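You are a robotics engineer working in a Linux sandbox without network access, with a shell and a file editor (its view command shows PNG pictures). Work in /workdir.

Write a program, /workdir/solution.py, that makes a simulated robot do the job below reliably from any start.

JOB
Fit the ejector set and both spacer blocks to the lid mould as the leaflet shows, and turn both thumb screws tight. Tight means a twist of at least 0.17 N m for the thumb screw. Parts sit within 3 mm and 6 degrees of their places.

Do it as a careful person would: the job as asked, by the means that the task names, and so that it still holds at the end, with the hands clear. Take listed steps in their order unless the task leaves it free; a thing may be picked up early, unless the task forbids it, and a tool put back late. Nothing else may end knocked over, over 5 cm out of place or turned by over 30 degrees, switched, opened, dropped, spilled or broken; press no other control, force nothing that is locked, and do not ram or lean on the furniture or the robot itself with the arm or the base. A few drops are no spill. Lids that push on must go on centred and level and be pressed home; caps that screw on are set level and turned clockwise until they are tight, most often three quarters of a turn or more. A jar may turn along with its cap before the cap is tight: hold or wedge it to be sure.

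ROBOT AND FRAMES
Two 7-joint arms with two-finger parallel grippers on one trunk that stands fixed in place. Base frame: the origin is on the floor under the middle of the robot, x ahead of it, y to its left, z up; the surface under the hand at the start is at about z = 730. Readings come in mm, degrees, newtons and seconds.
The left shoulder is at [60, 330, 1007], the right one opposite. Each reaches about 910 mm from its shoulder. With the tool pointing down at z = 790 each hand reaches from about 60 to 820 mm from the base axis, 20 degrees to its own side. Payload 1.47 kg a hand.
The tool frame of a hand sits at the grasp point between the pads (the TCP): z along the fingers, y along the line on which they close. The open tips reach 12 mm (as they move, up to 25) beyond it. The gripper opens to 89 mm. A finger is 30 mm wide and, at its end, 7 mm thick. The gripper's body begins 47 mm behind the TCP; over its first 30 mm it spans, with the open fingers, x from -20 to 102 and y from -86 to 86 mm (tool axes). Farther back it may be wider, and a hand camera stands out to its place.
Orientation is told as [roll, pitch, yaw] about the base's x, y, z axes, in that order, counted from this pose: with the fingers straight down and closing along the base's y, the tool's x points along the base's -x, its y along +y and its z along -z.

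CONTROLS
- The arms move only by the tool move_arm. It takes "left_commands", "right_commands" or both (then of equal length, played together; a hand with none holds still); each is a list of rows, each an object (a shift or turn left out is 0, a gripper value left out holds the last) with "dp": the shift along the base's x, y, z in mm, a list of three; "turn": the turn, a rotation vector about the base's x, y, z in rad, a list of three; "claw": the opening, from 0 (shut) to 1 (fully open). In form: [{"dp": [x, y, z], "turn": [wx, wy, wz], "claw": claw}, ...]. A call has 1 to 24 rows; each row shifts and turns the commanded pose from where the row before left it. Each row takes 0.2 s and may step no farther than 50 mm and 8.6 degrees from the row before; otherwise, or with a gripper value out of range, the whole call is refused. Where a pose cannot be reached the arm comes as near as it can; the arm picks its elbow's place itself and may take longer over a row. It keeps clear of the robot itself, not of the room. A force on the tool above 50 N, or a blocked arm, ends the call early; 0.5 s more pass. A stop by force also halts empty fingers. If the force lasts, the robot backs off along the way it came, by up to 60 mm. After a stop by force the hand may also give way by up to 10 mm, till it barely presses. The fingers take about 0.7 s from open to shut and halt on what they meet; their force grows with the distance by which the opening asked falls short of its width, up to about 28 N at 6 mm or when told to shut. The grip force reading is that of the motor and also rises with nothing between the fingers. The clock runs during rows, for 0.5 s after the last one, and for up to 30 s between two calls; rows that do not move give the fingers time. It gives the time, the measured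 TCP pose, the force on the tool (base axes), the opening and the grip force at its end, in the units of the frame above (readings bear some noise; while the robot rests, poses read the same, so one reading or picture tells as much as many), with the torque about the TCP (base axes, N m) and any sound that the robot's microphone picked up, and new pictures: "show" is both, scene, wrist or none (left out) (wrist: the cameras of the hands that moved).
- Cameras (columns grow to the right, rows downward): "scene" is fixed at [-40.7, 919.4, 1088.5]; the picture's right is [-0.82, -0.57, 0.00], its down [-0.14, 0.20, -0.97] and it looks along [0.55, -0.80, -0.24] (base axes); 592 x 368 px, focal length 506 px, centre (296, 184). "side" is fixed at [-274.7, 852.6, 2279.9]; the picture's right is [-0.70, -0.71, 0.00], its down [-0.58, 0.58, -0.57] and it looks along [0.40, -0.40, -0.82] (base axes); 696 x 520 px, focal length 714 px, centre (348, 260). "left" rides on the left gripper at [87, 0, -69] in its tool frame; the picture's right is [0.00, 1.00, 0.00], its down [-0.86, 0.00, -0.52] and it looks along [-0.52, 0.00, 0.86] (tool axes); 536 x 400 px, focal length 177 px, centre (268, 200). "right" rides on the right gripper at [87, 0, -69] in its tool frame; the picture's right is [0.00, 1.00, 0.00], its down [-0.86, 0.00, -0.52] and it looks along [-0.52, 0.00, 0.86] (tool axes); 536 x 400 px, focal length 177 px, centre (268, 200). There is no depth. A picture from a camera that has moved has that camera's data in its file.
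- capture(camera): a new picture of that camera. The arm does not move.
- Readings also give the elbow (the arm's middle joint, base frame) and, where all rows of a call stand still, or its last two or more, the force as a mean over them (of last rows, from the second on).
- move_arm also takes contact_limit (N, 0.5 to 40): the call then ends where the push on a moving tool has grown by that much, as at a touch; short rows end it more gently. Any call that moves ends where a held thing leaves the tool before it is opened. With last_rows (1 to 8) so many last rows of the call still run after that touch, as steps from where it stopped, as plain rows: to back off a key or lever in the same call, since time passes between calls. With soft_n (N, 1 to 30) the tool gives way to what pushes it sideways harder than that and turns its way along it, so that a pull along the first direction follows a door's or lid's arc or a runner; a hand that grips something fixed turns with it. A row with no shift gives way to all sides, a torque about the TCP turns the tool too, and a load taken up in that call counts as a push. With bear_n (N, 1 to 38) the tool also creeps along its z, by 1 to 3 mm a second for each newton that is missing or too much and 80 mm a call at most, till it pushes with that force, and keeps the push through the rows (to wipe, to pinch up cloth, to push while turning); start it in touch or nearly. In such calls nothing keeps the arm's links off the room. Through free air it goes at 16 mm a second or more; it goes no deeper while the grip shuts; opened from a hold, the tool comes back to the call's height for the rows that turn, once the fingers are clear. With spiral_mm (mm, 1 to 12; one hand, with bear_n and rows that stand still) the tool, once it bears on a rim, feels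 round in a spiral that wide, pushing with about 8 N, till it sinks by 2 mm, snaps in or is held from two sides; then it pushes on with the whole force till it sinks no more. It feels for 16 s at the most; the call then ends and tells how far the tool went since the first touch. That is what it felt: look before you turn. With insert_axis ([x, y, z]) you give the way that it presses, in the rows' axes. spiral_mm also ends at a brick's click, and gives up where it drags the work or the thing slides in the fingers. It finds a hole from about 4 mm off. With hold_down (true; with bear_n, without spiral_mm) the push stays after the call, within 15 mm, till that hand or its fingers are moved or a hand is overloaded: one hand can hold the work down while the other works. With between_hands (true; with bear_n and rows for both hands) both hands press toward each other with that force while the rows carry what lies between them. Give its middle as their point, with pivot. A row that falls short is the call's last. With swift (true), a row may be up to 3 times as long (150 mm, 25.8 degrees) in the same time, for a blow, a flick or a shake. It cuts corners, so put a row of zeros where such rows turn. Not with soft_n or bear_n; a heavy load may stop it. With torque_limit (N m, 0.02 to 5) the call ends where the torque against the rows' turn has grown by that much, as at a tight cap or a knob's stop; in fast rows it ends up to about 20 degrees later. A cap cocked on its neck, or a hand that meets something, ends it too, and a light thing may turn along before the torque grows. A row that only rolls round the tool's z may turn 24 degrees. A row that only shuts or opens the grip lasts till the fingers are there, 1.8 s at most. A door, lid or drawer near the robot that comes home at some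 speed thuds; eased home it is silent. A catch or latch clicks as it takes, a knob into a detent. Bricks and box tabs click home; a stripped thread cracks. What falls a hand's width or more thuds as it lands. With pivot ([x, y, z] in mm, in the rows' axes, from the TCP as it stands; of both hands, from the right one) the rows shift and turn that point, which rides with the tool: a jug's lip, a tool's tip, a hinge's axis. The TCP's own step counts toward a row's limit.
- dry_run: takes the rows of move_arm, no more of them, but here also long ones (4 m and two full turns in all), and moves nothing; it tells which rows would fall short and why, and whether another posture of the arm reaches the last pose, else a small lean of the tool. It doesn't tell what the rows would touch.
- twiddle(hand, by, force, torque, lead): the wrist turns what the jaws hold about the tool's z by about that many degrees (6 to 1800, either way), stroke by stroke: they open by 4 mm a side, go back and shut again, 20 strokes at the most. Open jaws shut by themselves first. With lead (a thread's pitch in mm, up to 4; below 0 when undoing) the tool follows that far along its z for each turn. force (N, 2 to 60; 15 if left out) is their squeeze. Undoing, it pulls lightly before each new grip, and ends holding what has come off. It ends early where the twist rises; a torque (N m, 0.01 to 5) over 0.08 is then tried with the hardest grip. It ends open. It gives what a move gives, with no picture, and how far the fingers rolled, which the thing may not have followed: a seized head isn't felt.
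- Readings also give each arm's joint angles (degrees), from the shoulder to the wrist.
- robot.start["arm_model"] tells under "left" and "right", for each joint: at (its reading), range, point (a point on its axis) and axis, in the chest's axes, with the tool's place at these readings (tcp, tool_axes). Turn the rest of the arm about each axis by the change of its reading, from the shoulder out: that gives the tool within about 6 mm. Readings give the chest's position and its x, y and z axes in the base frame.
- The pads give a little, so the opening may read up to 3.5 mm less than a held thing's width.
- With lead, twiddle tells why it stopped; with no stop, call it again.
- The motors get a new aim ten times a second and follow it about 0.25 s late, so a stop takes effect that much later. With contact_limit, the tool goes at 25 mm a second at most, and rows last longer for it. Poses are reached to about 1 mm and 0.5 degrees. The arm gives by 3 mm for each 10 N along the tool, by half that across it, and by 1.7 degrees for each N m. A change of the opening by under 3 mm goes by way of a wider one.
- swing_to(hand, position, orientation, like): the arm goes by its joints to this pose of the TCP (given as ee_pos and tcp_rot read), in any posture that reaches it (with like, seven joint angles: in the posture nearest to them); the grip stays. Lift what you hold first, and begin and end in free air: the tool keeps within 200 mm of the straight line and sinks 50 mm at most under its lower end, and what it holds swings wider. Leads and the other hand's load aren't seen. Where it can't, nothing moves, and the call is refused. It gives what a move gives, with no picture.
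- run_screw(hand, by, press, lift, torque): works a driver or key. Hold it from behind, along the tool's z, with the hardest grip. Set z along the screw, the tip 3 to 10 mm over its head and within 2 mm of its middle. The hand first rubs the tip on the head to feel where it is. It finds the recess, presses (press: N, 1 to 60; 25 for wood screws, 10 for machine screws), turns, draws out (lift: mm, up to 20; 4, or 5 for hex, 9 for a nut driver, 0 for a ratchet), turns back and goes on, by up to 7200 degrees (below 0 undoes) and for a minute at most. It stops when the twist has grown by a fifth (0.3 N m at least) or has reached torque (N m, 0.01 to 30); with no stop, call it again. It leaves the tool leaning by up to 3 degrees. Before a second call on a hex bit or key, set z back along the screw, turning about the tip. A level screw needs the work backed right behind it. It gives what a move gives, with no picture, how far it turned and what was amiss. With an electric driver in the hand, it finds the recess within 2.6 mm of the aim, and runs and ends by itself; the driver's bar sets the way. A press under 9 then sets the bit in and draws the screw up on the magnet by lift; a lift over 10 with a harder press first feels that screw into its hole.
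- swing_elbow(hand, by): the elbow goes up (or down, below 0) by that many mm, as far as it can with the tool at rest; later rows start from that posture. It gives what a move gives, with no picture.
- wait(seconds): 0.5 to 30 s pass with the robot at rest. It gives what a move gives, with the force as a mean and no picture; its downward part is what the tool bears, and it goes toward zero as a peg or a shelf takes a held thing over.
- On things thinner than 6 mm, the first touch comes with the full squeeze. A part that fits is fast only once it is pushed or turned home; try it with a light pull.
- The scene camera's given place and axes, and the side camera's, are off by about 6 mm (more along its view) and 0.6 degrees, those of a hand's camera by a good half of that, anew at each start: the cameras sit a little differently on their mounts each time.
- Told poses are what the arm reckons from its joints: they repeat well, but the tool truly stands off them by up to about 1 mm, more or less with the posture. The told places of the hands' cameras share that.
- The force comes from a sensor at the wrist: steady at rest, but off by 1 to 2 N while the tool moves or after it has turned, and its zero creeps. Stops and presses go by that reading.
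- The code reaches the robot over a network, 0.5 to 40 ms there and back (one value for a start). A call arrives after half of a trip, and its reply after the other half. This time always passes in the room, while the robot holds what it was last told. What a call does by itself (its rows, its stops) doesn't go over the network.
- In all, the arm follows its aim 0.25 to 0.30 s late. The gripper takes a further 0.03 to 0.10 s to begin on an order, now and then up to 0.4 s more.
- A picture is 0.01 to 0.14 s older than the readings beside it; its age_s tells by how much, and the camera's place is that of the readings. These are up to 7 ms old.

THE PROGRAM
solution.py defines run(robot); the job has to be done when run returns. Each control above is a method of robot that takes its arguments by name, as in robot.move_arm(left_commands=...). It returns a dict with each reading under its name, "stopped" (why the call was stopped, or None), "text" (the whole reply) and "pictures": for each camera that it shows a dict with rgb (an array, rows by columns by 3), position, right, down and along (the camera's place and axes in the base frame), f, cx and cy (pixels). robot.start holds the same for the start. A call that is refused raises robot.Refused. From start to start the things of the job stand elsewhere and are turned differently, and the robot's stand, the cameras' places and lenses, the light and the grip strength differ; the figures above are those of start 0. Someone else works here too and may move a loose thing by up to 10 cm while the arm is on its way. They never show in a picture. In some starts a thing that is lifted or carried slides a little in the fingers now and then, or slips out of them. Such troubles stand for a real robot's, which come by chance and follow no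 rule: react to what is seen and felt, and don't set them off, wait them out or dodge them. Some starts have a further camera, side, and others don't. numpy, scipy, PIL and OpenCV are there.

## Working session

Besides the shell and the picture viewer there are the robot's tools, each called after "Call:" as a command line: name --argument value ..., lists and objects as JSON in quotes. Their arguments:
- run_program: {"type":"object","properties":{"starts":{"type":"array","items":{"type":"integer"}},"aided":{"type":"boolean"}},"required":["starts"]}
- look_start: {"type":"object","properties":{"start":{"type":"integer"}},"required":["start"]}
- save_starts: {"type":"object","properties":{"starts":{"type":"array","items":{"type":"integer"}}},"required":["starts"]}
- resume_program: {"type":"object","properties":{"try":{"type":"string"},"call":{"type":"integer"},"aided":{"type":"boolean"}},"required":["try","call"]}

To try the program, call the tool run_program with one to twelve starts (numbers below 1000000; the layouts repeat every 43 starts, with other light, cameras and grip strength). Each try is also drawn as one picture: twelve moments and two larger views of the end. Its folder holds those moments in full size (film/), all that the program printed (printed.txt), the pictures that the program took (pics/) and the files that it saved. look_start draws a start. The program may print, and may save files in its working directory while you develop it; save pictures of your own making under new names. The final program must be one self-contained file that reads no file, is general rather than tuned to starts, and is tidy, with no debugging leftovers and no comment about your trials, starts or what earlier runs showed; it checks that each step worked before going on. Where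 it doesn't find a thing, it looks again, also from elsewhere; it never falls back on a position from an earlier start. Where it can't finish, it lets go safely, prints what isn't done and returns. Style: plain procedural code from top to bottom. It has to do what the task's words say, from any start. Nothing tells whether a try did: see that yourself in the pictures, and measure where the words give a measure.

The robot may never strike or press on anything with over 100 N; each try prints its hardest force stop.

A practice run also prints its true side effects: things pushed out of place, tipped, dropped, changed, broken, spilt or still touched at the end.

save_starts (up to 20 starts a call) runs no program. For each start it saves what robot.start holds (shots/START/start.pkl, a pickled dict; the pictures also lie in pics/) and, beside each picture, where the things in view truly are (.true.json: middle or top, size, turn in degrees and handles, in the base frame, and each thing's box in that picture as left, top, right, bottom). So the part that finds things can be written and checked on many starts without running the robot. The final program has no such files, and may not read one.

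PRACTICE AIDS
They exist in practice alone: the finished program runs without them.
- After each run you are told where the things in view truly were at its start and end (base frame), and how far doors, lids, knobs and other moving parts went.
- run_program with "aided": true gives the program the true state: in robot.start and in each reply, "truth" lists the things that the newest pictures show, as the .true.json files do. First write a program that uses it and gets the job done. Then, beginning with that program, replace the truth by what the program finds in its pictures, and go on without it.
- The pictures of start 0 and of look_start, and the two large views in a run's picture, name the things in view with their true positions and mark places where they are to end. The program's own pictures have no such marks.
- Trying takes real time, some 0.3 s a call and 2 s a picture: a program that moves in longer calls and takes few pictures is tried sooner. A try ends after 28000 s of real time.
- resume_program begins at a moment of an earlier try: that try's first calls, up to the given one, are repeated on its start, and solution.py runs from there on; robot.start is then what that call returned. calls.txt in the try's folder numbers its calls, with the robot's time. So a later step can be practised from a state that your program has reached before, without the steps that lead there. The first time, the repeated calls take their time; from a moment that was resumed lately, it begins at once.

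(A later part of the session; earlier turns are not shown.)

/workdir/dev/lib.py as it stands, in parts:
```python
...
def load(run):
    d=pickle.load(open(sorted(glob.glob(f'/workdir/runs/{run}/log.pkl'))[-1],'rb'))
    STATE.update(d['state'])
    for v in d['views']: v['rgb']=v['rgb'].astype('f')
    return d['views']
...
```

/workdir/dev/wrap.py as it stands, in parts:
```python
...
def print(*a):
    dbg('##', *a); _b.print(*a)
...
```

```bash
cd /workdir; cat src/30_pictures.py src/35_fitting.py src/37_search.py src/40_calibrate.py
```

```text
# ---------------------------------------------------------------- pictures

def look(hand):
    """A picture from a hand's camera, with the tool's pose and opening at that moment."""
    reply = order("move_arm", **{f"{hand}_commands": still(2)}, show="wrist")
    return as_view(hand, reply["pictures"][hand])


def as_view(hand, picture):
    return {"hand": hand, "tool": tool_pose(hand), "opening": float(reading(hand, "width")),
            "rgb": np.asarray(picture["rgb"], np.float32), "f": picture["f"],
            "centre": np.array([picture["cx"], picture["cy"]]) - 0.5}


def camera_pose(view):
    return view["tool"] @ STATE["mount"][view["hand"]]


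def project(view, points, camera=None):
    local = apply(inverse(camera_pose(view) if camera is None else camera), points)
    return view["centre"] + view["f"] * local[..., :2] / np.maximum(local[..., 2:], 1.0)


def sample(image, pixels, outside=0.0, how=cv2.INTER_LINEAR):
    """The image's values at a table of pixel positions."""
    pixels = np.clip(pixels, -1e4, 1e4).astype(np.float32)
    return cv2.remap(image, pixels, None, how, borderValue=(outside,) * 3)


def grid(pose, half_x, half_y, cell):
    """A table of points in a pose's x-y plane."""
    x, y = np.meshgrid(np.arange(-half_x, half_x + 1e-6, cell),
                       np.arange(-half_y, half_y + 1e-6, cell), indexing="ij")
    return apply(pose, np.dstack([x, y, 0 * x]))


def find_hole(view, pose, radius, reach=0.0):
    """The middle of a dark round hole near a pose and in its x-y plane, or None."""
    grey = view["rgb"].mean(2)
    if reach:
        cell, border = 0.5, np.ceil(radius + 3)
        points = grid(pose, reach + border, reach + border, cell)
        disc = np.linalg.norm(grid(frame(), border, border, cell), axis=2) > radius
        match = cv2.matchTemplate(np.log(sample(grey, project(view, points)) + 10),
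                                  disc.astype(np.float32), cv2.TM_CCOEFF_NORMED)
        if match.max() < 0.7:
            return None
        row, column = np.array(np.unravel_index(match.argmax(), match.shape)) + len(disc) // 2
        pose = frame(points[row, column], pose[:3, :3])
    angles = np.linspace(0, 2 * np.pi, 48, endpoint=False)
    spokes = np.stack([np.cos(angles), np.sin(angles), 0 * angles], 1)
    steps = np.arange(-2.2, 2.21, 0.1)
    for _ in range(3):
        pixels = project(view, apply(pose, spokes[:, None] * (radius + steps)[:, None]))
        if pixels.min() < 2 or (pixels > np.array(grey.shape[::-1]) - 3).any():
            return None
        slope = np.gradient(sample(grey, pixels, how=cv2.INTER_CUBIC), axis=1)
        slope = ndimage.gaussian_filter1d(slope, 2.0, axis=1)
        weight = np.clip(slope - 0.4 * slope.max(1, keepdims=True), 0, None) + 1e-9
        rim = weight @ steps / weight.sum(1)
        circle = least_squares(lambda x: spokes[:, :2] @ x[:2] + x[2] - rim, np.zeros(3),
                            loss="cauchy", f_scale=0.15)
        pose, radius = pose @ frame([circle.x[0], circle.x[1], 0]), radius + circle.x[2]
    return pose[:3, 3] if np.percentile(np.abs(circle.fun), 80) < 0.3 else None


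# ---------------------------------------------------------------- matching parts to pictures

def free_mask(view):
    """1 where a picture is not covered by the hand that took it."""
    if "free" not in view:
        free = np.zeros(view["rgb"].shape[:2], np.uint8)
        free[2:-2, 2:-2] = 1
        mount = STATE["mount"][view["hand"]]
        for solid in gripper_solids(view["opening"]):
            if solid[1] == 0 and solid[6] > -100:
                corners = project(view, skin([solid], 500.0), mount)
                cv2.fillConvexPoly(free, cv2.convexHull(np.round(corners).astype(np.int32)), 0)
        view["free"] = cv2.erode(free, np.ones((3, 3), np.uint8)).astype(np.float32)
    return view["free"]


def slopes(view):
    """The structure tensor of a picture."""
    if "slopes" not in view:
        shade = np.log(view["rgb"] + 25)
        du, dv = (ndimage.gaussian_filter(shade, (1, 1, 0), along) for along in ((0, 1, 0), (1, 0, 0)))
        view["slopes"] = np.dstack([(du * du).mean(2), (du * dv).mean(2), (dv * dv).mean(2)])
    return view["slopes"]


def in_picture(view, poses, points, directions):
    """Pixels of pieces of edge, their unit normals, and how well they are in sight, for many poses."""
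    world = points @ poses[:, :3, :3].transpose(0, 2, 1) + poses[:, None, :3, 3]
    pixels = project(view, world)
    along = project(view, world + directions @ poses[:, :3, :3].transpose(0, 2, 1)) - pixels
    seen = (sample(free_mask(view), pixels) > 0.99) * np.minimum(np.linalg.norm(along, axis=2) / 1.5, 1)
    return pixels, unit(along)[..., ::-1] * [1, -1], seen


def edge_match(views, kind, poses, others=(), not_along=(0, 0, 0)):
    """How well, from 0 to 1, the pictures show a part's edges at each of some poses close to the first.

    Edges that run along the direction `not_along` are left out.
    """
    poses = np.array(poses)
    total, count = np.zeros(len(poses)), np.zeros(len(poses))
    for view in views:
        points, directions = outline(kind, poses[0], camera_pose(view)[:3, 3], others)
        keep = np.abs(unit(directions) @ poses[0, :3, :3].T @ not_along) < 0.9
        if not keep.any():
            continue
        pixels, normals, seen = in_picture(view, poses, points[keep], directions[keep])
        uu, uv, vv = np.moveaxis(sample(slopes(view), pixels), 2, 0)
        across = uu * normals[..., 0] ** 2 + 2 * uv * normals[..., 0] * normals[..., 1] + vv * normals[..., 1] ** 2
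        strength = np.maximum(np.sqrt(np.abs(across)) - 1.5 * np.sqrt(np.abs(uu + vv - across)), 0)
        total += (strength / (strength + 0.025) * seen).sum(1)
        count += seen.sum(1)
    return total / np.maximum(count, max(0.8 * count.max(), 10))


def nearest_edges(view, pixels, normals, reach):
    """How far along each normal the picture's edge lies, and how clear it is, from 0 to 1."""
    steps = np.arange(-reach - 1.5, reach + 1.6, 0.25)
    lines = pixels[:, None] + normals[:, None] * steps[:, None]
    sideways = normals[:, None, ::-1] * [1, -1]
    colours = np.mean([sample(view["rgb"], lines + side * sideways, how=cv2.INTER_CUBIC) for side in (-0.8, 0, 0.8)], 0)
    slope = np.linalg.norm(ndimage.gaussian_filter1d(colours, 2.0, axis=1, order=1), axis=2) * 4 / np.sqrt(3)
    peaks = (slope >= np.roll(slope, 1, 1)) & (slope > np.roll(slope, -1, 1)) & (np.abs(steps) <= reach)
    contrast = slope / (np.abs(colours.mean(2)) + 25)
    clear = peaks * contrast ** 2 / (contrast ** 2 + 0.05 ** 2)
    best = np.clip((clear * contrast ** 0.25 * np.exp(-(steps / reach) ** 2)).argmax(1), 1, len(steps) - 2)
    rows = np.arange(len(best))
    before, at, after = (slope[rows, best + step] for step in (-1, 0, 1))
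    return steps[best] + 0.125 * (after - before) / np.maximum(2 * at - before - after, 1e-3), clear[rows, best]


def refine(views, kind, start, freedom, others=(), reaches=(3.0, 2.0, 1.5, 1.5), about=None):
    """Draws a part's pose onto the edges in some pictures.

    freedom tells how far it may be off along and about the axes of the pose `about`.
    """
    about = frame(middle_of(kind, start)) if about is None else about
    relative = inverse(about) @ start

    def pose_for(x):
        return nudged(about, x * freedom) @ relative

    def misfit(x, matches):
        pose = pose_for(x)
        gaps = [(((project(view, apply(pose, points)) - pixels) * normals).sum(1), clear)
                for view, points, pixels, normals, clear in matches]
        return np.concatenate([x] + [0.6 * clear * np.sign(gap) * np.sqrt(np.log1p((gap / 0.6) ** 2)) for gap, clear in gaps])

    x = np.zeros(6)
    for reach in reaches:
        matches, pose = [], pose_for(x)
        for view in views:
            points, directions = outline(kind, pose, camera_pose(view)[:3, 3], others)
            if len(points):
                pixels, normals, seen = (a[0] for a in in_picture(view, pose[None], points, directions))
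                gap, clear = nearest_edges(view, pixels, normals, reach)
                matches.append((view, points, pixels + gap[:, None] * normals, normals, clear * seen))
        x = least_squares(misfit, x, args=(matches,), max_nfev=12).x
    return pose_for(x)


def spread(pose, first, second, reach, step):
    """The pose, then copies of it shifted over a disc spanned by two directions."""
    steps = np.arange(-round(reach / step), round(reach / step) + 1) * step
    offsets = sorted(((a, b) for a in steps for b in steps if np.hypot(a, b) <= reach + 1e-6), key=lambda o: np.hypot(*o))
    poses = np.tile(pose, (len(offsets), 1, 1))
    poses[:, :3, 3] += np.array(offsets) @ np.array([first, second], float)
    return poses


def best_shift(views, kind, guesses, reach, step, others=(), plane=((1, 0, 0), (0, 1, 0))):
    """For each guess the shifted copy that matches best, as (match, pose), best first."""
    results = []
    for guess in guesses:
        poses = spread(guess, *plane, reach, step)
        match = edge_match(views, kind, poses, others)
        results.append((match.max(), poses[match.argmax()]))
    return sorted(results, key=lambda result: -result[0])


# ---------------------------------------------------------------- searching pictures for a part that may lie anyhow

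def colour_map(view, kind):
    """How much each pixel has the colour of a kind of part, from 0 to 1."""
    red, green, blue = np.moveaxis(np.log(view["rgb"] + 12), 2, 0)
    if kind == "spring sleeve":
        excess = np.minimum(red - green - 0.25, red - 2 * green + blue)
    elif kind == "thumb screw":
        excess = np.minimum(green - blue - 0.3, red - green + 0.3)
    elif kind == "back plate":
        excess = blue - red - 0.1
    elif kind == "ejector pin":
        around = cv2.medianBlur(view["rgb"][..., 1].astype(np.uint8), 31).astype(np.float32)
        excess = np.abs(np.log(around + 12) - green) - 0.15
    elif kind == "spacer block":
        excess = np.minimum(0.45 - (red - blue), 0.55 - 2 * (2 * green - red - blue))
    else:
        excess = 0.55 - np.abs(red - blue)
    return cv2.blur(np.clip(excess / 0.25, 0, 1), (3, 3))


def new_edges(view, part):
    """A picture's thinned edges as vectors of twice their angle; those of known things count less."""
    uu, uv, vv = np.moveaxis(slopes(view), 2, 0)
    strength, angle = np.sqrt(np.hypot(uu - vv, 2 * uv)), np.arctan2(2 * uv, uu - vv)
    du, dv = (np.int16(1e4 * strength * turn(angle / 2)) for turn in (np.cos, np.sin))
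    weight = (cv2.Canny(du, dv, 120, 250, L2gradient=True) > 0) * strength ** 2 / (strength ** 2 + 0.035 ** 2)
    novelty = free_mask(view).copy()
    eye, others = camera_pose(view)[:3, 3], surroundings(part)
    known = [(STATE["mould"], fixture_edges()[:, 0], fixture_edges()[:, 1])]
    known += [(other["pose"], *outline(other["kind"], other["pose"], eye)) for other in STATE["parts"]
              if other is not part and other["pose"] is not None]
    for pose, points, courses in known:
        points, courses = apply(pose, points), courses @ pose[:3, :3].T
        seen = (first_hit(others, eye, points, -0.5) > 1) & (apply(inverse(camera_pose(view)), points)[:, 2] > 20)
        lines = project(view, np.stack([points - courses / 2, points + courses / 2], 1)[seen])
        cv2.polylines(novelty, list(np.round(lines).astype(np.int32)), False, 0.25, 3)
    weight *= novelty * free_mask(view)
    return np.dstack([-weight * np.cos(angle), -weight * np.sin(angle)])


def known_depth(view, bodies):
    """For each pixel how deep the sight goes before it meets a known body or the hand."""
    height, width = view["rgb"].shape[:2]
    pixels = np.stack(np.meshgrid(np.arange(1.5, width, 4), np.arange(1.5, height, 4)), -1)
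    rays = np.dstack([(pixels - view["centre"]) / view["f"], np.ones(pixels.shape[:2])])
    camera = camera_pose(view)
    depth = first_hit(bodies, camera[:3, 3], apply(camera, rays.reshape(-1, 3)), -2.0).reshape(rays.shape[:2])
    return cv2.resize(depth.astype(np.float32), (width, height), interpolation=cv2.INTER_NEAREST) * free_mask(view)


def clues(view, part):
    """For each blur a map of new edges, of the part's colour and of the known depth."""
    edges, rest = new_edges(view, part), [colour_map(view, part["kind"]), known_depth(view, surroundings(part))]
    return {blur: np.dstack([cv2.GaussianBlur(edges, (0, 0), blur) * 2.5 * blur, *rest]) for blur in (4.0, 2.0, 1.0)}


def core_of(kind):
    """A few points well inside the widest piece of a part."""
    _, _, _, half_x, _, low, high = max(PARTS[kind]["solids"], key=lambda solid: solid[3])
    return np.array([[0, y, (low + high) / 2] for y in ((0.7 * half_x, -0.7 * half_x) if is_round(kind) else (-86, -55, 0, 55, 86))])


def rough_match(views, maps, kind, poses):
    """How well, from 0 to 1, the clues in some pictures fit a part at each of very many poses."""
    edges = edges_of(kind)
    edges = edges[np.linspace(0, len(edges) - 1, 56 if len(poses) > 5000 else 180).astype(int)].astype(np.float32)
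    core = core_of(kind)
    found, in_sight, whole = np.zeros((3, len(poses)))
    for view, clue in zip(views, maps):
        camera = camera_pose(view)
        local = inverse(camera) @ poses
        middles = local[:, :3, 3] + local[:, :3, 2] * PARTS[kind]["height"] / 2
        near = np.flatnonzero((np.linalg.norm(middles, axis=1) < 430)
                              & (np.abs(middles[:, :2]) < middles[:, 2:] * view["centre"] / view["f"]).all(1))
        for batch in in_batches(near, 2000):
            axes = (local[batch, :3, :3] @ facing(kind, poses[batch], camera[:3, 3])).astype(np.float32)
            place = local[batch, :3, 3].astype(np.float32)
            eye = -np.einsum("nji,nj->ni", axes, place)
            turned_to = np.any([eye @ edges[:, i].T > (edges[:, 0] * edges[:, i]).sum(1) for i in (2, 3)], 0)
            x, y, z = (axes[:, i] @ edges[:, 0].T + place[:, i:i + 1] for i in range(3))
            dx, dy, dz = (axes[:, i] @ np.float32(unit(edges[:, 1]).T) for i in range(3))
            u, v = x / np.maximum(z, 1), y / np.maximum(z, 1)
            du, dv = dx - u * dz, dy - v * dz
            size = du * du + dv * dv + 1e-6
            values = sample(clue, np.dstack([u, v]) * np.float32(view["f"]) + np.float32(view["centre"]))
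            agreement = (values[..., 0] * (du * du - dv * dv) + values[..., 1] * 2 * du * dv) / size
            weight = turned_to * np.sqrt(np.minimum(size, 1))
            seen = weight * (z < values[..., 3] + 2)
            colour = sample(clue, project(view, core @ axes.transpose(0, 2, 1) + place[:, None], frame()))[..., 2]
            found[batch] += (seen * np.clip(agreement, -0.1, 1)).sum(1) * (0.5 + 0.5 * colour.mean(1))
            in_sight[batch] += 0.8 * seen.sum(1) + 0.2 * weight.sum(1)
            whole[batch] = np.maximum(whole[batch], weight.sum(1))
    return found / (in_sight + 0.5 * whole + 1)


def rests_on(kind, heights, guesses):
    """For guesses of x, y and turns about y, x and z: a part's axes, and how high each of its points holds its middle."""
    axes = Rotation.from_euler("yxz", guesses[:, 2:], degrees=True).as_matrix()
    x, y, z = (np.float32(axes[:, i]) @ bearing_points(kind).T for i in range(3))
    return axes, height_under(heights, np.dstack([x, y]) + np.float32(guesses[:, None, :2])) - z


@functools.cache
def bearing_points(kind):
    cloud = part_skin(kind) if is_round(kind) else edges_of(kind)[:, 0]
    return np.float32(cloud[np.linspace(0, len(cloud) - 1, 120).astype(int)] - UP * PARTS[kind]["height"] / 2)


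def in_batches(rows, size):
    return [rows[first:first + size] for first in range(0, len(rows), size)]


def at_rest(kind, heights, guesses):
    """The poses of a part's middle for some guesses, let down onto a height map."""
    poses = np.tile(np.eye(4), (len(guesses), 1, 1))
    for batch in in_batches(np.arange(len(poses)), 4000):
        poses[batch, :3, :3], holds = rests_on(kind, heights, guesses[batch])
        poses[batch, :3, 3] = np.column_stack([guesses[batch, :2], holds.max(1)])
    return poses


def dropped_anyhow(kind, heights, low, high):
    """500 guesses of a part that has come down between two corners and has tipped as far as it can."""
    random, count = STATE["random"], 500
    rest = random.choice(PARTS[kind]["rests"])
    guesses = random.uniform([*low, rest, 0, 0], [*high, rest, 0, 360], (count, 5))
    fine, coarse = (np.append(0, np.outer(steps, (1, -1))) for steps in ((2, 4, 6, 9, 13, 18, 25, 35), (7, 14, 24)))
    tips = np.array(list(itertools.product(fine, [0]) if is_round(kind) else itertools.product(coarse, fine)))
    lifts = np.float32(np.tan(np.radians(tips)) * [-1, 1] @ turn_about([0, 1, 0], rest)[:2] @ bearing_points(kind).T)
    holds = rests_on(kind, heights, guesses)[1].T.copy()
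    guesses[:, 2:4] += tips[np.argmin([(holds - lift[:, None]).max(0) for lift in lifts], 0)]
    return guesses


def distinct(kind, poses, scores, count, apart):
    """The indices of the best poses that are not alike."""
    axis = poses[:, :3, 2] * max(PARTS[kind]["height"] / 2, 1.5 * apart)
    marks = [poses[:, :3, 3] + poses[:, :3, 2] * PARTS[kind]["height"] / 2,
             axis if not PARTS[kind]["either end up"] else np.abs(axis),
             np.abs(poses[:, :3, 1]) * (0 if is_round(kind) else 90)]
    marks, left, chosen = np.hstack(marks), np.argsort(-scores)[:40 * count], []
    while len(left) and len(chosen) < count:
        chosen.append(left[0])
        left = left[np.linalg.norm(marks[left] - marks[left[0]], axis=1) > apart]
    return chosen


def rate(views, maps, kind, heights, guesses):
    """The poses for some guesses, their matches, and how likely they are: a tilt needs something to prop it up."""
    poses, rests = at_rest(kind, heights, guesses), np.array(PARTS[kind]["rests"])
    tilted = np.flatnonzero(~np.isin(guesses[:, 2], rests) | (guesses[:, 3] != 0))
    tilts = guesses[tilted] * [0, 0, 1, 1, 0]
    tilts[:, 2] -= rests[np.abs(tilts[:, 2:3] - rests).argmin(1)]
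    likely = np.ones(len(poses))
    likely[tilted] = 0.93
    for axis in (2, 3):
        eased = at_rest(kind, heights, guesses[tilted] - np.clip(tilts, -6, 6) * (np.arange(5) == axis))
        likely[tilted[eased[:, 2, 3] < poses[tilted, 2, 3] - 0.7]] = 0.6
    poses = poses @ frame(-UP * PARTS[kind]["height"] / 2)
    return poses, rough_match(views, maps, kind, poses) * likely, likely


def search(part, views, low, high, samples, apart, seats=()):
    """Likely poses of a part with its middle between two corners, or in a seat, as (match, pose), best first."""
    kind, others, random = part["kind"], surroundings(part), STATE["random"]
    maps, heights = [clues(view, part) for view in views], height_map(others)
    maps = {blur: [clue[min(blur, 2) if is_round(kind) else blur] for clue in maps] for blur in (4, 2, 1)}
    tilts = np.array([0, 0, 2, 0, 0] if is_round(kind) else [0, 0, 1.2, 0.8, 0])
    level = np.array([1, 1, 0, 0, 2 if is_round(kind) else 0.6])
    guesses = np.concatenate([dropped_anyhow(kind, heights, low, high) for _ in range(samples // 500)])
    guesses += random.normal(0, 13, guesses.shape) * tilts * (random.random(guesses.shape) < 0.1)
    poses, scores, likely = rate(views, maps[4], kind, heights, guesses)
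    for count, step, blur in ((400, 7, 4), (200, 7, 4), (120, 5, 2), (60, 4, 2), (40, 3, 2), (30, 2, 1), (20, 1.5, 1), (12, 1, 1)):
        guesses = np.repeat(guesses[distinct(kind, poses, scores, count, apart * (1 if count < 50 else 0.6))], 70, 0)
        size = step * random.choice([0.3, 1, 2.5], len(guesses)) * (np.arange(len(guesses)) % 70 > 0)
        guesses += random.normal(0, 1, guesses.shape) * size[:, None] * (level + tilts * (random.random(guesses.shape) < 0.3))
        guesses[:, :2] = np.clip(guesses[:, :2], low, high)
        poses, scores, likely = rate(views, maps[blur], kind, heights, guesses)
        best = scores.reshape(-1, 70).argmax(1) + np.arange(0, len(guesses), 70)
        guesses, poses, scores, likely = guesses[best], poses[best], scores[best], likely[best]

    def best_of(choices, weight):
        rough = rough_match(views, maps[1], kind, choices)
        choice = choices[rough.argmax()]
        return weight * np.sqrt(max(rough.max(), 0) * edge_match(views, kind, [choice], others)[0]), choice

    results = []
    for i in distinct(kind, poses, scores, 6, apart):
        pose = refine(views, kind, poses[i], np.array([3, 3, 2, 3, 3, 3] if likely[i] < 1 else [3, 3, 0.4, 0.3, 0.3, 3]), others)
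        results.append(best_of(np.array([pose, poses[i]]), likely[i]))
    results += [best_of(seat, 1.05) for seat in seats]
    return sorted(results, key=lambda result: -result[0])


# ---------------------------------------------------------------- finding the mould

def hole_map(view, points, radius, cell):
    """How much each point of a table looks like the middle of a dark hole, from 0 to 1."""
    shade = np.log(sample(view["rgb"].mean(2), project(view, points)) + 8)
    shade = ndimage.gaussian_filter(shade, 0.3 * radius / cell)
    reach = (radius + 4) / cell
    around = [np.roll(shade, (round(reach * np.cos(a)), round(reach * np.sin(a))), (0, 1))
              for a in np.arange(8) * np.pi / 4]
    return np.clip((np.min(around, 0) - shade) / 0.6, 0, 1)


def search_mould(view, guess, half_x, half_y, yaws, cell):
    """The pose near a guess at which the mould's six holes match best, and the match."""
    points = grid(guess @ frame([0, 0, MOULD_TOP]), half_x + 100, half_y + 100, cell)
    maps = {radius: ndimage.gaussian_filter(
                ndimage.maximum_filter(hole_map(view, points, radius, cell), round(7 / cell) | 1), 1)
            for radius in {hole[2] for hole in MOULD_HOLES}}
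    best = (0.0, guess)
    for yaw in yaws:
        axes = turn_about(UP, yaw)
        score = np.mean([np.roll(maps[radius], np.round(-axes[:2] @ [x, y, 0] / cell).astype(int), (0, 1))
                         for x, y, radius in MOULD_HOLES], 0)
        if score.max() > best[0]:
            place = points[np.unravel_index(score.argmax(), score.shape)]
            best = (score.max(), frame(place - UP * MOULD_TOP, guess[:3, :3] @ axes))
    return best


def find_mould():
    """The rough pose of the mould's foot, from high above."""
    guess = frame([520, 0, TABLE_Z + BOARD_THICKNESS])
    found = []
    for x, y, z in ((510, 170, 1010), (420, 150, 1010), (600, 150, 1030), (500, 330, 1010)):
        for hand in HANDS:
            pose = frame([x, np.sign(SHOULDER[hand][1]) * y, z], tool_axes(180))
            if not swing(hand, pose):
                go(hand, pose)
            found.append(search_mould(look(hand), guess, 200, 260, range(-30, 31, 2), 1.5))
        score, pose = max(found, key=lambda result: result[0])
        if score > 0.75:
            break
    if score < 0.55:
        raise Trouble("the lid mould is not in sight")
    return pose


def calibrate(hand):
    """Finds how a hand's camera truly sits, and the mould, by viewing its holes from all round."""
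    rough, told = STATE["mould"], STATE["mount"][hand]
    sightings = []
    views = [(180, 0, 60, 105), (180, -20, 62, 90), (180, 22, 25, 75), (90, 0, 30, 70),
             (135, 0, 45, 75), (180, 0, 65, 50), (225, 0, 45, 75), (270, 0, 30, 70)]
    for yaw, lean, ahead, height in views:
        place = turn_about(UP, yaw) @ [ahead, 0, MOULD_TOP + height]
        go(hand, rough @ frame(place, tool_axes(yaw, lean)))
        view = look(hand)
        near = search_mould(view, rough, 15, 15, range(-4, 5), 1.0)[1]
        for x, y, radius in MOULD_HOLES:
            hole = find_hole(view, near @ frame([x, y, MOULD_TOP]), radius, reach=8)
            if hole is not None:
                sightings.append((view, [x, y, MOULD_TOP], project(view, hole)))
    if len(sightings) < 20:
        raise Trouble("the holes of the mould are not seen well")

    def solution(x):
        return nudged(told, x[:6]), nudged(rough, [x[6], x[7], x[8], 0, 0, x[9]])

    def misfit(x):
        mount, mould = solution(x)
        return np.concatenate([project(view, apply(mould, hole), view["tool"] @ mount) - pixel
                               for view, hole, pixel in sightings])

    result = least_squares(misfit, least_squares(misfit, np.zeros(10)).x, loss="soft_l1", f_scale=0.3)
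    dbg("calib", hand, len(sightings), result.x, np.median(np.abs(result.fun)), solution(result.x)[1][:3, 3], heading_of(solution(result.x)[1][:3, 0]))
    if np.median(np.abs(result.fun)) > 0.6:
        raise Trouble("the views of the mould do not agree")
    STATE["mount"][hand], mould = solution(result.x)
    return mould
```

```bash
cd /workdir; cat dev/wrap.py dev/x_drop.py dev/lib.py dev/odd.py dev/tstuck.py dev/tplan.py dev/ed.py; python3 -c "
import pickle
AM=pickle.load(open('/workdir/shots/0/start.pkl','rb'))['arm_model']
import pprint; pprint.pprint(AM,width=200,compact=True)"
```

```text
import builtins as _b, pickle as _pk, traceback as _tb, time as _tm, sys as _sys
_OUT = []
_VIEWS = []
_CALLS = []
def dbg(*a):
    _OUT.append(' '.join(str(np.round(x, 2).tolist()) if isinstance(x, (np.ndarray, float, np.floating)) else str(x) for x in a))
def print(*a):
    dbg('##', *a); _b.print(*a)
def mark(view, kind, before, after, others=()):
    _VIEWS[view['id']].setdefault('marks', []).append((kind, before, after, others))
_SEARCHES = []
def _things(r):
    tr = r.get('truth') or []
    return tr['things'] if isinstance(tr, dict) else tr
def note_search(part, views, low, high, samples, apart, seats, results):
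    k = part['kind']
    tr = {tuple(t['centre']): t for v in views for t in _things(_VIEWS[v['id']]) if t['name'] == k}
    _SEARCHES.append(dict(kind=k, views=[v['id'] for v in views], args=(low, high, samples, apart, seats), results=results, truth=list(tr.values()), parts=[dict(p) for p in STATE['parts'] if p is not part]))
    dbg('search', len(_SEARCHES) - 1, k, samples, *['%.2f/%d/%.1f' % (a, min([np.linalg.norm(middle_of(k, P) - c) for c in tr], default=-1), P[2, 2]) for a, P in results[:3]], (middle_of(k, results[0][1]) - STATE['mould'][:3, 3]).round())
    if samples < 50000: mark(views[len(views) // 2], k, results[1][1], results[0][1])
_order = order
def order(name, **kw):
    stack = [f.name for f in _tb.extract_stack()[:-1] if f.name not in ('play', '<module>', '<listcomp>')]
    try:
        r = _order(name, **kw)
    except Exception as e:
        dbg('REFUSED', name, e); raise
    _CALLS.append((name, kw, {k: v for k, v in r.items() if k != 'pictures'}))
    h = kw.get('hand') or ('left' if 'left_commands' in kw else 'right')
    if h + '_ee_pos' in r:
        known = ('left_', 'right_', 'chest', 'time_s', 'left joints', 'right joints')
        extra = [l[:70] for l in r['text'].split('\n') if not l.startswith(known)]
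        dbg(len(_CALLS), '%.0fs' % r['time_s'], '/'.join(s for s in stack[-3:]), h[0], r[h + '_ee_pos'], r[h + '_tcp_rot'], 'F', np.round(r.get(h + '_mean force', r[h + '_contact_force']), 1), 'M', r[h + '_moment'], 'w', r[h + '_width'], r[h + '_grasp_force'], *extra)
    else:
        dbg(len(_CALLS), name, r['text'][:400].replace('\n', ' | '))
    return r
_as_view = as_view
def as_view(hand, picture):
    v = _as_view(hand, picture)
    stack = [f.name for f in _tb.extract_stack()[:-1]]
    _VIEWS.append(dict(v, rgb=np.asarray(picture['rgb'], np.uint8), call=len(_CALLS), stack=stack[-5:], truth=STATE['reading'].get('truth'), tag=STATE.get('tag')))
    v['id'] = len(_VIEWS) - 1
    tag = STATE.pop('tag', None) or ''
    tr = STATE['reading'].get('truth') or []
    tr = tr['things'] if isinstance(tr, dict) else tr
    tr = sorted([t for t in tr if t['name'] in tag], key=lambda t: np.linalg.norm(np.array(t['centre']) - v['tool'][:3, 3]))[:1]
    dbg('   view', len(_VIEWS) - 1, tag, *[(t['centre'], t['yaw'], t['tilt']) for t in tr])
    return v
_run = run
def run(robot):
    t = _tm.time()
    try:
        _run(robot)
    except Exception:
        dbg(_tb.format_exc()); _b.print(_tb.format_exc()[-600:])
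    dbg('real', _tm.time() - t, 'cpu', _tm.process_time())
    open('log.txt', 'w').write('\n'.join(_OUT) + '\n')
    _pk.dump({'views': _VIEWS, 'calls': _CALLS, 'searches': _SEARCHES, 'state': {k: v for k, v in STATE.items() if k not in ('robot', 'reading', 'views')}}, open('log.pkl', 'wb'))
# practice only: lets go of parts in mid carry, to exercise the recovery
import random as _rnd, traceback as _tb0
_DROP_P = {"guide pillar": .5, "spring sleeve": .5, "pin plate": .7, "ejector pin": .4, "back plate": .7, "thumb screw": .5, "spacer block": .6}
_play = play
def play(hand, rows, **options):
    part = STATE["held"][hand]
    names = [f.name for f in _tb0.extract_stack()]
    if part is not None and "carry" in names and len(rows) > 6 and not part.get("_diced"):
        part["_diced"] = True
        if _rnd.SystemRandom().random() < _DROP_P[part["kind"]]:
            k = _rnd.SystemRandom().randrange(len(rows))
            head, rows = rows[:max(k - 15, 0)], (rows + still(5))[max(k - 15, 0):k + 5]
            rows[-5]["claw"] = (part["width"] + 6) / 89
            rows[-3]["claw"] = 0.0
            dbg("## INJECT", part["kind"], k)
            if head: _play(hand, head, **options)
            return _play(hand, rows + still(3), **options) or "injected"
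    return _play(hand, rows, **options)
import sys,glob
sys.path.insert(0,'/workdir/dev')
from u import *
for f in sorted(glob.glob('/workdir/src/*.py')): exec(compile(open(f).read(),f,'exec'))
def dbg(*a): print(*a)
def load(run):
    d=pickle.load(open(sorted(glob.glob(f'/workdir/runs/{run}/log.pkl'))[-1],'rb'))
    STATE.update(d['state'])
    for v in d['views']: v['rgb']=v['rgb'].astype('f')
    return d['views']
def start_views(s):
    d=pickle.load(open(f'/workdir/shots/{s}/start.pkl','rb'));STATE['reading']=d;STATE['mount']={}
    for h in HANDS:
        p=d['pictures'][h];STATE['mount'][h]=inverse(tool_pose(h))@frame(p['position'],np.array([p['right'],p['down'],p['along']]).T)
    return [as_view(h,d['pictures'][h]) for h in HANDS]
def truth(s):
    import json
    th={}
    for f in glob.glob(f'/workdir/shots/{s%43}/pics/*.true.json'):
        for t in json.load(open(f))['things']: th[(t['name'],tuple(t['centre']))]=t
    return list(th.values())
def ruled(v,pose,hx,hy,cell,gain=1,tick=10):
    im=np.clip(sample(v['rgb'],project(v,grid(pose,hx,hy,cell)),how=cv2.INTER_CUBIC)*gain,0,255).astype(np.uint8).copy()
    for x in range(-int(hx)//tick*tick,int(hx)+1,tick):
        for y in range(-int(hy)//tick*tick,int(hy)+1,tick):
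            cv2.circle(im,(int(round((y+hy)/cell)),int(round((x+hx)/cell))),2 if x%50==0 and y%50==0 else 1,(255,0,0) if x and y else (0,255,0),-1)
    return im
def overlay(v,items,s=3,pad=25,others=(),gain=1,size=None):
    px=[]
    for kind,pose,col in items:
        pts,_=outline(kind,pose,camera_pose(v)[:3,3],others);px.append((project(v,apply(pose,pts)),col))
    a=np.concatenate([p for p,c in px]);lo=np.clip(a.min(0)-pad,0,[500,370]).astype(int);hi=np.clip(a.max(0)+pad,lo+20,[536,400]).astype(int)
    if size: s=size/max(hi-lo)
    im=np.clip(255*(v['rgb'][lo[1]:hi[1],lo[0]:hi[0]]/255)**(1/gain),0,255).astype(np.uint8)
    im=cv2.resize(im,None,fx=s,fy=s,interpolation=cv2.INTER_CUBIC)
    for p,c in px:
        ok=sample(free_mask(v),p[None])[0]>.99
        for q in p[ok]: cv2.circle(im,tuple(np.round((q-lo+.5)*s-.5).astype(int).tolist()),1,c,-1)
    return im
def label(im,t):
    im=np.ascontiguousarray(np.clip(im,0,255).astype(np.uint8));cv2.putText(im,str(t),(3,14),0,.5,(0,0,0),3);cv2.putText(im,str(t),(3,14),0,.5,(255,255,0),1);return im
G,Rd,Cy=(0,255,0),(255,0,0),(0,255,255)
def full(v,items,g=.7):
    im=np.ascontiguousarray((255*(v['rgb']/255)**g).astype(np.uint8))
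    for k,P,c in items:
        pts,_=outline(k,P,camera_pose(v)[:3,3])
        for q in project(v,apply(P,pts)): cv2.circle(im,tuple(np.round(q).astype(int).tolist()),0 if is_round(k) else 1,c,-1)
    return im
def fresh():
    STATE['random']=np.random.default_rng(0)
    STATE['parts']=[{'kind':k,'pose':STATE['mould']@frame(h),'spot':None} for k in PARTS for h in PARTS[k]['stores']]
import pickle,glob,sys,re,collections
for f in sorted(sum([glob.glob(f'runs/{p}*/log.pkl') for p in sys.argv[1:]],[])):
    C=pickle.load(open(f,'rb'))['calls'];seen=collections.defaultdict(list)
    for i,(n,kw,r) in enumerate(C,1):
        if n=='dry_run': continue
        for l in r['text'].split('\n'):
            if l.startswith(('left_','right_','chest','time_s','left joints','right joints','fingers rolled','strokes','stops so far','hardest press')) or 'rose to the torque' in l or 'changed by as much' in l or 'left the tool' in l or not l.strip(): continue
            seen[re.sub(r'[-\d.]+','#',l)[:60]].append(i)
    for k,v in seen.items(): print(f[5:-8],k,v[:12])
"""plan offline from recorded search results: RUN:idx"""
exec(open('/workdir/dev/tplan.py').read().split("if __name__")[0])
def setup(a):
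    r,n=a.split(':');D=pickle.load(open(f'/workdir/runs/{r}/log.pkl','rb'));STATE.update(D['state'])
    S=D['searches'][int(n)];k=S['kind']
    part={'kind':k,'pose':tidied(k,S['results'][0][1]),'spot':None};STATE['parts']=S['parts']+[part]
    spot=[s for s in PARTS[k]['spots'] if s not in [p['spot'] for p in fitted(k)]][0]
    print(a,k,(middle_of(k,part['pose'])-STATE['mould'][:3,3]).round(),part['pose'][:3,2].round(2))
    return part,home_of(k,spot)
if __name__=='__main__':
    for a in sys.argv[1:]: route(*setup(a))
exec(open('/workdir/dev/lib.py').read())
import time
def dbg(*a): print('    ',*[round(x,2) if isinstance(x,float) else x for x in a[1:]])
def plan_move(part,targets,ff):
    STATE['refused']=[];t=time.time()
    p=best_plan(part,targets,ff) if len(targets) else None
    if time.time()-t>3: print('      took',round(time.time()-t))
    return p
def route(part,home):
    for i in range(4):
        p=plan_move(part,home@symmetries(part['kind']),True)
        if p: return
        for up in PARTS[part['kind']]['asides']:
            p=plan_move(part,resting_places(part,up),False)
            if p: part['pose']=tidied(part['kind'],p['target']);print('     aside',up,(p['target'][:3,3]-STATE['mould'][:3,3]).round());break
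        else: print('     STUCK');return
if __name__=='__main__':
  for r in sys.argv[1:]:
    load(r);print(r)
    for kind,sh in PARTS.items():
        for spot in sh['spots']:
            home=home_of(kind,spot)
            part=min([p for p in STATE['parts'] if p['kind']==kind and p['spot'] is None],key=lambda o:pose_gap(o['pose'],home)[0])
            out=[];d0=dbg
            def dbg(*a): out.append(a)
            route(part,home);dbg=d0
            if len(out)>1 or out[0][2]>6: [dbg(*a) for a in out]
            part['pose']=home;part['spot']=spot
def sub(p, *pairs):
    p='/workdir/'+p; s=open(p).read()
    for a,b in zip(pairs[::2],pairs[1::2]):
        assert s.count(a)==1,(p,s.count(a),a)
        s=s.replace(a,b)
    open(p,'w').write(s)
{'left': {'at': [-31.41, -18.53, 4.95, 118.91, 1.64, 79.55, 153.02],
          'axis': [[0.0, 0.0, -1.0], [-0.5211, 0.8535, 0.0], [0.2712, 0.1656, -0.9482], [-0.4493, 0.893, 0.0274], [-0.8763, -0.4465, 0.1813], [-0.4541, 0.891, -0.0006], [-0.0004, 0.0005, 1.0]],
          'point': [[60.0, 330.0, 0.0], [60.0, 330.0, 0.0], [-19.5, 281.5, 277.8], [25.2, 303.5, 294.4], [338.8, 460.8, 308.5], [338.8, 460.8, 308.5], [406.6, 495.3, 211.5]],
          'range': [[-175.0, 175.0], [-116.0, 118.0], [-175.0, 175.0], [-3.0, 181.0], [-175.0, 175.0], [-95.0, 178.0], [-175.0, 175.0]],
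          'slides': [False, False, False, False, False, False, False],
          'tcp': [406.6, 495.2, 61.7],
          'tool_axes': [[-1.0, -0.0005, -0.0004], [-0.0005, 1.0, -0.0005], [0.0004, -0.0005, -1.0]]},
 'right': {'at': [31.61, 10.61, 10.3, 87.08, -1.91, 82.47, -138.07],
           'axis': [[0.0, 0.0, 1.0], [-0.5242, 0.8516, 0.0], [0.1568, 0.0965, 0.9829], [-0.6654, 0.7458, 0.0329], [0.7369, 0.6632, -0.1309], [-0.669, 0.7433, -0.0001], [0.0002, 0.0, -1.0]],
           'point': [[60.0, -330.0, 0.0], [60.0, -330.0, 0.0], [105.9, -301.7, 288.0], [144.3, -267.1, 278.5], [405.9, -35.1, 310.4], [405.9, -35.1, 310.4], [462.4, 15.7, 213.5]],
           'range': [[-175.0, 175.0], [-116.0, 118.0], [-175.0, 175.0], [-3.0, 181.0], [-175.0, 175.0], [-95.0, 178.0], [-175.0, 175.0]],
           'slides': [False, False, False, False, False, False, False],
           'tcp': [462.4, 15.8, 63.7],
           'tool_axes': [[-1.0, -0.0011, -0.0002], [-0.0011, 1.0, 0.0], [0.0002, 0.0, -1.0]]}}
```

```bash
cd /workdir; python3 dev/arm.py | awk '{print}' | sort -k9 -n | head -60; python3 dev/arm.py | wc -l
```

```text
015_start39 628 r tilt 89 z 859 pitch -79 side -5 | Ez 1136/965 Wz 786/843 [-58  31 -83]
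015_start22 789 l tilt 90 z 846 pitch -78 side 83 | Ez 1121/1253 Wz 770/920 [  22 -101   98]
015_start25 464 l tilt 90 z 841 pitch -78 side 2 | Ez 1116/1036 Wz 765/793 [-45  26 -93]
015_start24 491 r tilt 90 z 860 pitch -74 side -13 | Ez 1134/1118 Wz 783/790 [-25  22 -95]
013_start15 430 l tilt 89 z 853 pitch -73 side -29 | Ez 1129/1258 Wz 779/930 [ -4 154  83]
013_start15 717 l tilt 89 z 855 pitch -71 side 43 | Ez 1132/1256 Wz 782/931 [  20 -144   88]
015_start39 494 l tilt 90 z 847 pitch -69 side -35 | Ez 1119/1246 Wz 771/922 [  3 147  82]
012_start1 506 l tilt 89 z 861 pitch -68 side 41 | Ez 1137/1258 Wz 790/939 [  -7 -141   79]
014_start7 158 r tilt 90 z 827 pitch -67 side -34 | Ez 1097/1227 Wz 751/901 [   3 -149   84]
015_start18 529 l tilt 90 z 843 pitch -67 side 64 | Ez 1118/1245 Wz 771/918 [  -6 -116   84]
015_start25 340 l tilt 90 z 850 pitch -67 side 26 | Ez 1122/1245 Wz 775/926 [   0 -157   79]
013_start15 589 l tilt 90 z 853 pitch -65 side 67 | Ez 1125/1117 Wz 782/927 [112 -94  34]
015_start39 372 r tilt 90 z 849 pitch -64 side -68 | Ez 1120/1235 Wz 779/923 [ 150 -108   73]
015_start39 702 r tilt 89 z 854 pitch -63 side -72 | Ez 1128/1249 Wz 786/929 [  20 -114   93]
013_start28 377 l tilt 90 z 853 pitch -55 side 38 | Ez 1106/1224 Wz 782/925 [   4 -146   76]
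013_start28 212 r tilt 90 z 829 pitch -48 side 76 | Ez 1073/1182 Wz 771/901 [34 92 66]
015_start18 290 r tilt 90 z 834 pitch -42 side -69 | Ez 1064/1189 Wz 780/901 [  21 -121   93]
015_start23 989 l tilt 89 z 861 pitch -41 side 81 | Ez 1109/1230 Wz 809/935 [ -7 -98  83]
015_start23 683 r tilt 76 z 869 pitch -37 side 0 | Ez 1170/948 Wz 854/915 [  81 -176   46]
013_start13 166 l tilt 90 z 826 pitch -36 side -87 | Ez 1026/1162 Wz 787/894 [25 81 74]
015_start22 667 r tilt 90 z 850 pitch -31 side -86 | Ez 1055/1191 Wz 810/918 [  15 -100   96]
015_start39 202 r tilt 45 z 771 pitch -25 side 16 | Ez 1243/1192 Wz 893/910 [-123   14  -54]
013_start28 493 l tilt 90 z 856 pitch -22 side -88 | Ez 1030/1176 Wz 827/921 [20 82 79]
015_start25 650 r tilt 88 z 859 pitch -19 side 76 | Ez 1046/1123 Wz 832/930 [55 73 45]
014_start30 269 r tilt 75 z 821 pitch -13 side -58 | Ez 1127/1218 Wz 836/948 [  31 -126   74]
015_start18 648 r tilt 74 z 860 pitch 24 side 72 | Ez 1251/1247 Wz 971/988 [23 84 64]
012_start37 491 r tilt 60 z 822 pitch 103 side 42 | Ez 1250/1240 Wz 995/1007 [-33  54  92]
015_start18 899 l tilt 59 z 822 pitch 112 side -35 | Ez 1234/1227 Wz 999/1009 [-25  45  96]
015_start39 794 l tilt 60 z 844 pitch 125 side 27 | Ez 1214/1212 Wz 1019/1023 [-11 -26  97]
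015_start22 164 l tilt 89 z 829 pitch 127 side -70 | Ez 1210/1185 Wz 891/904 [-37  86 117]
015_start24 236 r tilt 90 z 815 pitch 129 side 82 | Ez 1188/1187 Wz 874/887 [10 79 87]
015_start39 805 l tilt 60 z 822 pitch 131 side -17 | Ez 1178/1165 Wz 1005/1010 [-27  32 112]
015_start39 214 r tilt 45 z 838 pitch 132 side 8 | Ez 1151/1150 Wz 1064/1065 [  8   5 107]
012_start1 229 r tilt 89 z 816 pitch 136 side 79 | Ez 1159/1154 Wz 869/885 [-15  89 103]
012_start29 214 r tilt 89 z 853 pitch 136 side 81 | Ez 1189/956 Wz 904/874 [74 -2 44]
015_start18 889 l tilt 60 z 844 pitch 136 side 10 | Ez 1183/1182 Wz 1030/1031 [ -8  -9 110]
012_start37 481 r tilt 60 z 844 pitch 139 side -4 | Ez 1174/1170 Wz 1031/1030 [-16   2 113]
015_start25 405 l tilt 89 z 852 pitch 149 side -64 | Ez 1131/1127 Wz 895/912 [17 60 96]
38
```

```bash
cd /workdir; python3 dev/odd.py 010 012 013 014 015; grep -n "plan spring" runs/012_start29/log.txt runs/012_start1/log.txt runs/014_start30/log.txt; python3 - <<'E'
import pickle,numpy as np
C=pickle.load(open('runs/012_start29/log.pkl','rb'))['calls']
for i in range(190,225):
    n,kw,r=C[i-1]
    if n=='dry_run': print(i,r['text'][:200]);continue
    print(i,n,r['right_ee_pos'],r['right_tcp_rot'],np.round(r['right_joint angles']).astype(int),np.round(r['right_elbow']),r['stopped'])
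E
```

```text
012_start29 the right forearm leant on something, up to # N [199, 200, 201, 202, 204, 205, 206, 207, 210, 211, 212, 213]
012_start29 stopped in row # (right hand): the arm was blocked (forearm  [211, 212, 213]
013_start12 heard: thud, thud [356]
013_start12 left hand out of reach, approached as far as the arm can: ro [465, 468, 469, 470, 472, 473, 474, 477, 680, 681, 683, 684]
013_start13 heard: thud [206]
015_start23 right hand out of reach, approached as far as the arm can: r [681, 682]
015_start23 the right forearm leant on something, up to # N [681]
015_start23 stopped in row # (right hand): the arm was blocked (forearm  [681]
015_start25 right hand out of reach, approached as far as the arm can: r [543]
015_start39 left hand out of reach, approached as far as the arm can: ro [320]
runs/012_start29/log.txt:227:plan spring sleeve 3.28 ('right', 25, 49, 0, [0.0, 0.0, 27.9], [(284, [0.0, -0.0, 0.0]), (210, [0.0, -0.0, 0.0])])
runs/012_start29/log.txt:262:plan spring sleeve 14.41 ('right', 25, 49, 12, [16.9, 0.0, 11.5], [(374, [-0.0, -0.0, 0.0]), (270, [90.0, -0.0, 0.0])])
runs/012_start1/log.txt:222:plan spring sleeve 2.49 ('left', 25, 49, 0, [0.0, 0.0, 27.9], [(161, [0.0, -0.0, 0.0]), (150, [0.0, -0.0, 0.0])])
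runs/012_start1/log.txt:267:plan spring sleeve 3.2 ('left', 25, 49, 0, [0.0, 0.0, 27.9], [(185, [0.0, 0.0, -0.0]), (150, [0.0, -0.0, 0.0])])
runs/012_start1/log.txt:302:plan spring sleeve 15.77 ('left', 25, 49, 6, [17.2, 0.0, 22.3], [(16, [4.0, -14.0, 0.0]), (150, [-37.0, -65.0, 0.0])])
runs/012_start1/log.txt:304:plan spring sleeve 16.85 ('right', 25, 39, 6, [16.9, 0.0, 17.5], [(196, [0.0, -0.0, 0.0]), (285, [87.0, 23.0, -0.0])])
runs/014_start30/log.txt:324:plan spring sleeve 2.03 ('left', 25, 49, 0, [0.0, 0.0, 27.9], [(153, [0.0, -0.0, 0.0]), (150, [0.0, -0.0, 0.0])])
runs/014_start30/log.txt:358:plan spring sleeve 12.98 ('right', 25, 49, 12, [18.7, 0.0, 16.5], [(176, [1.0, 15.0, -0.0]), (180, [0.0, -75.0, 0.0])])
190 move_arm [307.1, 102.4, 789.9] [-0.1, 0.1, 12.9] [   8   36   56  119  -41   47 -104] [ 247. -262. 1228.] None
191 move_arm [306.8, 102.1, 831.5] [-0.1, 0.1, 12.9] [   3   32   62  119  -36   52 -107] [ 233. -275. 1243.] None
192 move_arm [445.0, -33.9, 837.2] [41.2, 34.0, -32.7] [ -57   59   74  143  -22   10 -110] [ 244. -517. 1147.] None
193 move_arm [547.3, -139.0, 868.9] [108.6, 89.9, 18.9] [ -72   95   75  119    0   42 -106] [ 200. -590.  966.] None
194 move_arm [547.2, -138.9, 869.0] [81.0, 89.8, -8.8] [ -72   95   75  119   -1   42 -106] [ 199. -590.  966.] None
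195 move_arm [547.9, -139.8, 858.5] [10.4, 89.5, -79.8] [ -72   96   74  119   -1   41 -106] [ 199. -589.  964.] None
196 move_arm [547.8, -139.6, 856.3] [11.4, 89.5, -78.9] [ -72   96   74  119   -1   42 -106] [ 200. -589.  963.] None
197 move_arm [547.8, -139.7, 856.4] [11.0, 89.5, -79.3] [ -72   96   74  119   -1   42 -106] [ 200. -589.  963.] None
198 move_arm [547.1, -138.4, 856.4] [11.0, 89.5, -79.3] [ -72   96   74  119   -1   41 -106] [ 200. -589.  963.] None
199 move_arm [547.4, -138.5, 850.4] [38.8, 89.4, -51.5] [ -71   96   73  118   -1   42 -107] [ 200. -588.  960.] None
200 move_arm [548.4, -138.8, 850.4] [56.1, 89.1, -34.2] [ -71   96   74  118   -2   42 -107] [ 201. -588.  959.] None
201 move_arm [547.4, -138.5, 850.4] [31.4, 89.4, -58.9] [ -71   96   73  118   -1   41 -107] [ 200. -588.  960.] None
202 move_arm [547.3, -139.3, 856.4] [-31.5, 89.6, -121.3] [ -71   96   74  118   -1   42 -106] [ 201. -589.  963.] None
203 move_arm [547.3, -139.4, 856.3] [-29.8, 89.6, -119.6] [ -71   96   74  118   -1   42 -106] [ 201. -589.  963.] None
204 move_arm [548.2, -139.7, 851.0] [22.6, 89.6, -67.2] [ -71   96   74  118   -1   42 -107] [ 201. -588.  960.] None
205 move_arm [548.9, -139.8, 851.1] [56.2, 89.3, -33.6] [ -71   96   74  118   -1   42 -107] [ 202. -587.  960.] None
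206 move_arm [548.7, -139.8, 851.1] [19.4, 89.6, -70.4] [ -71   96   74  118   -1   42 -107] [ 202. -588.  960.] None
207 move_arm [546.8, -139.3, 856.0] [-37.5, 89.1, -127.3] [ -71   96   74  119   -1   42 -106] [ 201. -589.  965.] None
208 move_arm [546.8, -139.2, 855.9] [-38.2, 89.1, -128.1] [ -71   96   74  119   -1   42 -106] [ 201. -589.  965.] None
209 move_arm [547.6, -139.6, 857.2] [-37.5, 89.1, -127.3] [ -71   95   74  118   -1   42 -106] [ 201. -589.  965.] None
210 move_arm [547.8, -139.5, 849.3] [-29.9, 89.2, -119.8] [ -71   96   73  118   -1   42 -106] [ 202. -588.  961.] None
211 move_arm [550.0, -139.7, 851.0] [64.3, 88.8, -25.3] [ -71   96   74  117   -2   43 -107] [ 203. -587.  960.] stopped in row 5 (right hand): the arm was blocked (forearm on something outside); the commanded pose is now the measured one
212 move_arm [550.7, -140.1, 851.2] [77.0, 87.3, -12.5] [ -71   97   74  117   -2   43 -108] [ 203. -586.  959.] stopped in row 5 (right hand): the arm was blocked (forearm on something outside); the commanded pose is now the measured one
213 move_arm [550.8, -139.7, 852.6] [85.3, 85.9, -4.0] [ -71   97   74  117   -2   43 -110] [ 203. -586.  957.] stopped in row 5 (right hand): the arm was blocked (forearm on something outside); the commanded pose is now the measured one
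214 move_arm [551.6, -139.6, 853.0] [86.0, 85.8, -3.3] [ -71   97   74  116   -2   44 -110] [ 204. -586.  957.] None
215 move_arm [551.3, -140.1, 993.2] [83.7, 86.0, -5.6] [-73  88  88 122   3  42 -98] [ 195. -595. 1015.] None
216 move_arm [472.6, -245.8, 1009.9] [-3.6, 0.5, -176.2] [-114   19  130  122  -12   69   17] [  71. -403. 1295.] None
217 move_arm [469.3, -250.7, 1011.0] [-0.1, -0.1, 179.8] [-117   17  133  122  -13   71   22] [  70. -395. 1297.] None
218 swing_to [469.8, -249.8, 1010.3] [0.1, 0.1, 179.8] [ 11 -12   0 122   0  69  11] [  53. -332. 1305.] None
219 move_arm [548.1, -122.1, 911.8] [-0.3, 0.0, -134.5] [ 17  15   6 108  -2  58 -21] [ 177. -287. 1277.] None
220 move_arm [546.8, -122.6, 896.2] [0.3, -0.1, -135.1] [ 18  15   6 110  -2  55 -20] [ 180. -286. 1276.] None
221 move_arm [548.2, -122.1, 891.6] [-0.3, 0.0, -135.1] [ 17  16   6 110  -2  55 -21] [ 184. -286. 1274.] None
222 move_arm [548.3, -122.0, 839.1] [0.1, 0.4, -135.1] [ 18  20   6 113  -3  46 -20] [ 202. -279. 1264.] None
223 move_arm [548.0, -122.6, 889.9] [0.1, 0.3, -135.1] [ 17  16   6 110  -2  54 -20] [ 182. -286. 1275.] None
224 move_arm [547.7, -121.9, 889.9] [0.3, 0.0, -135.1] [ 18  16   6 110  -2  54 -20] [ 183. -285. 1274.] None
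```

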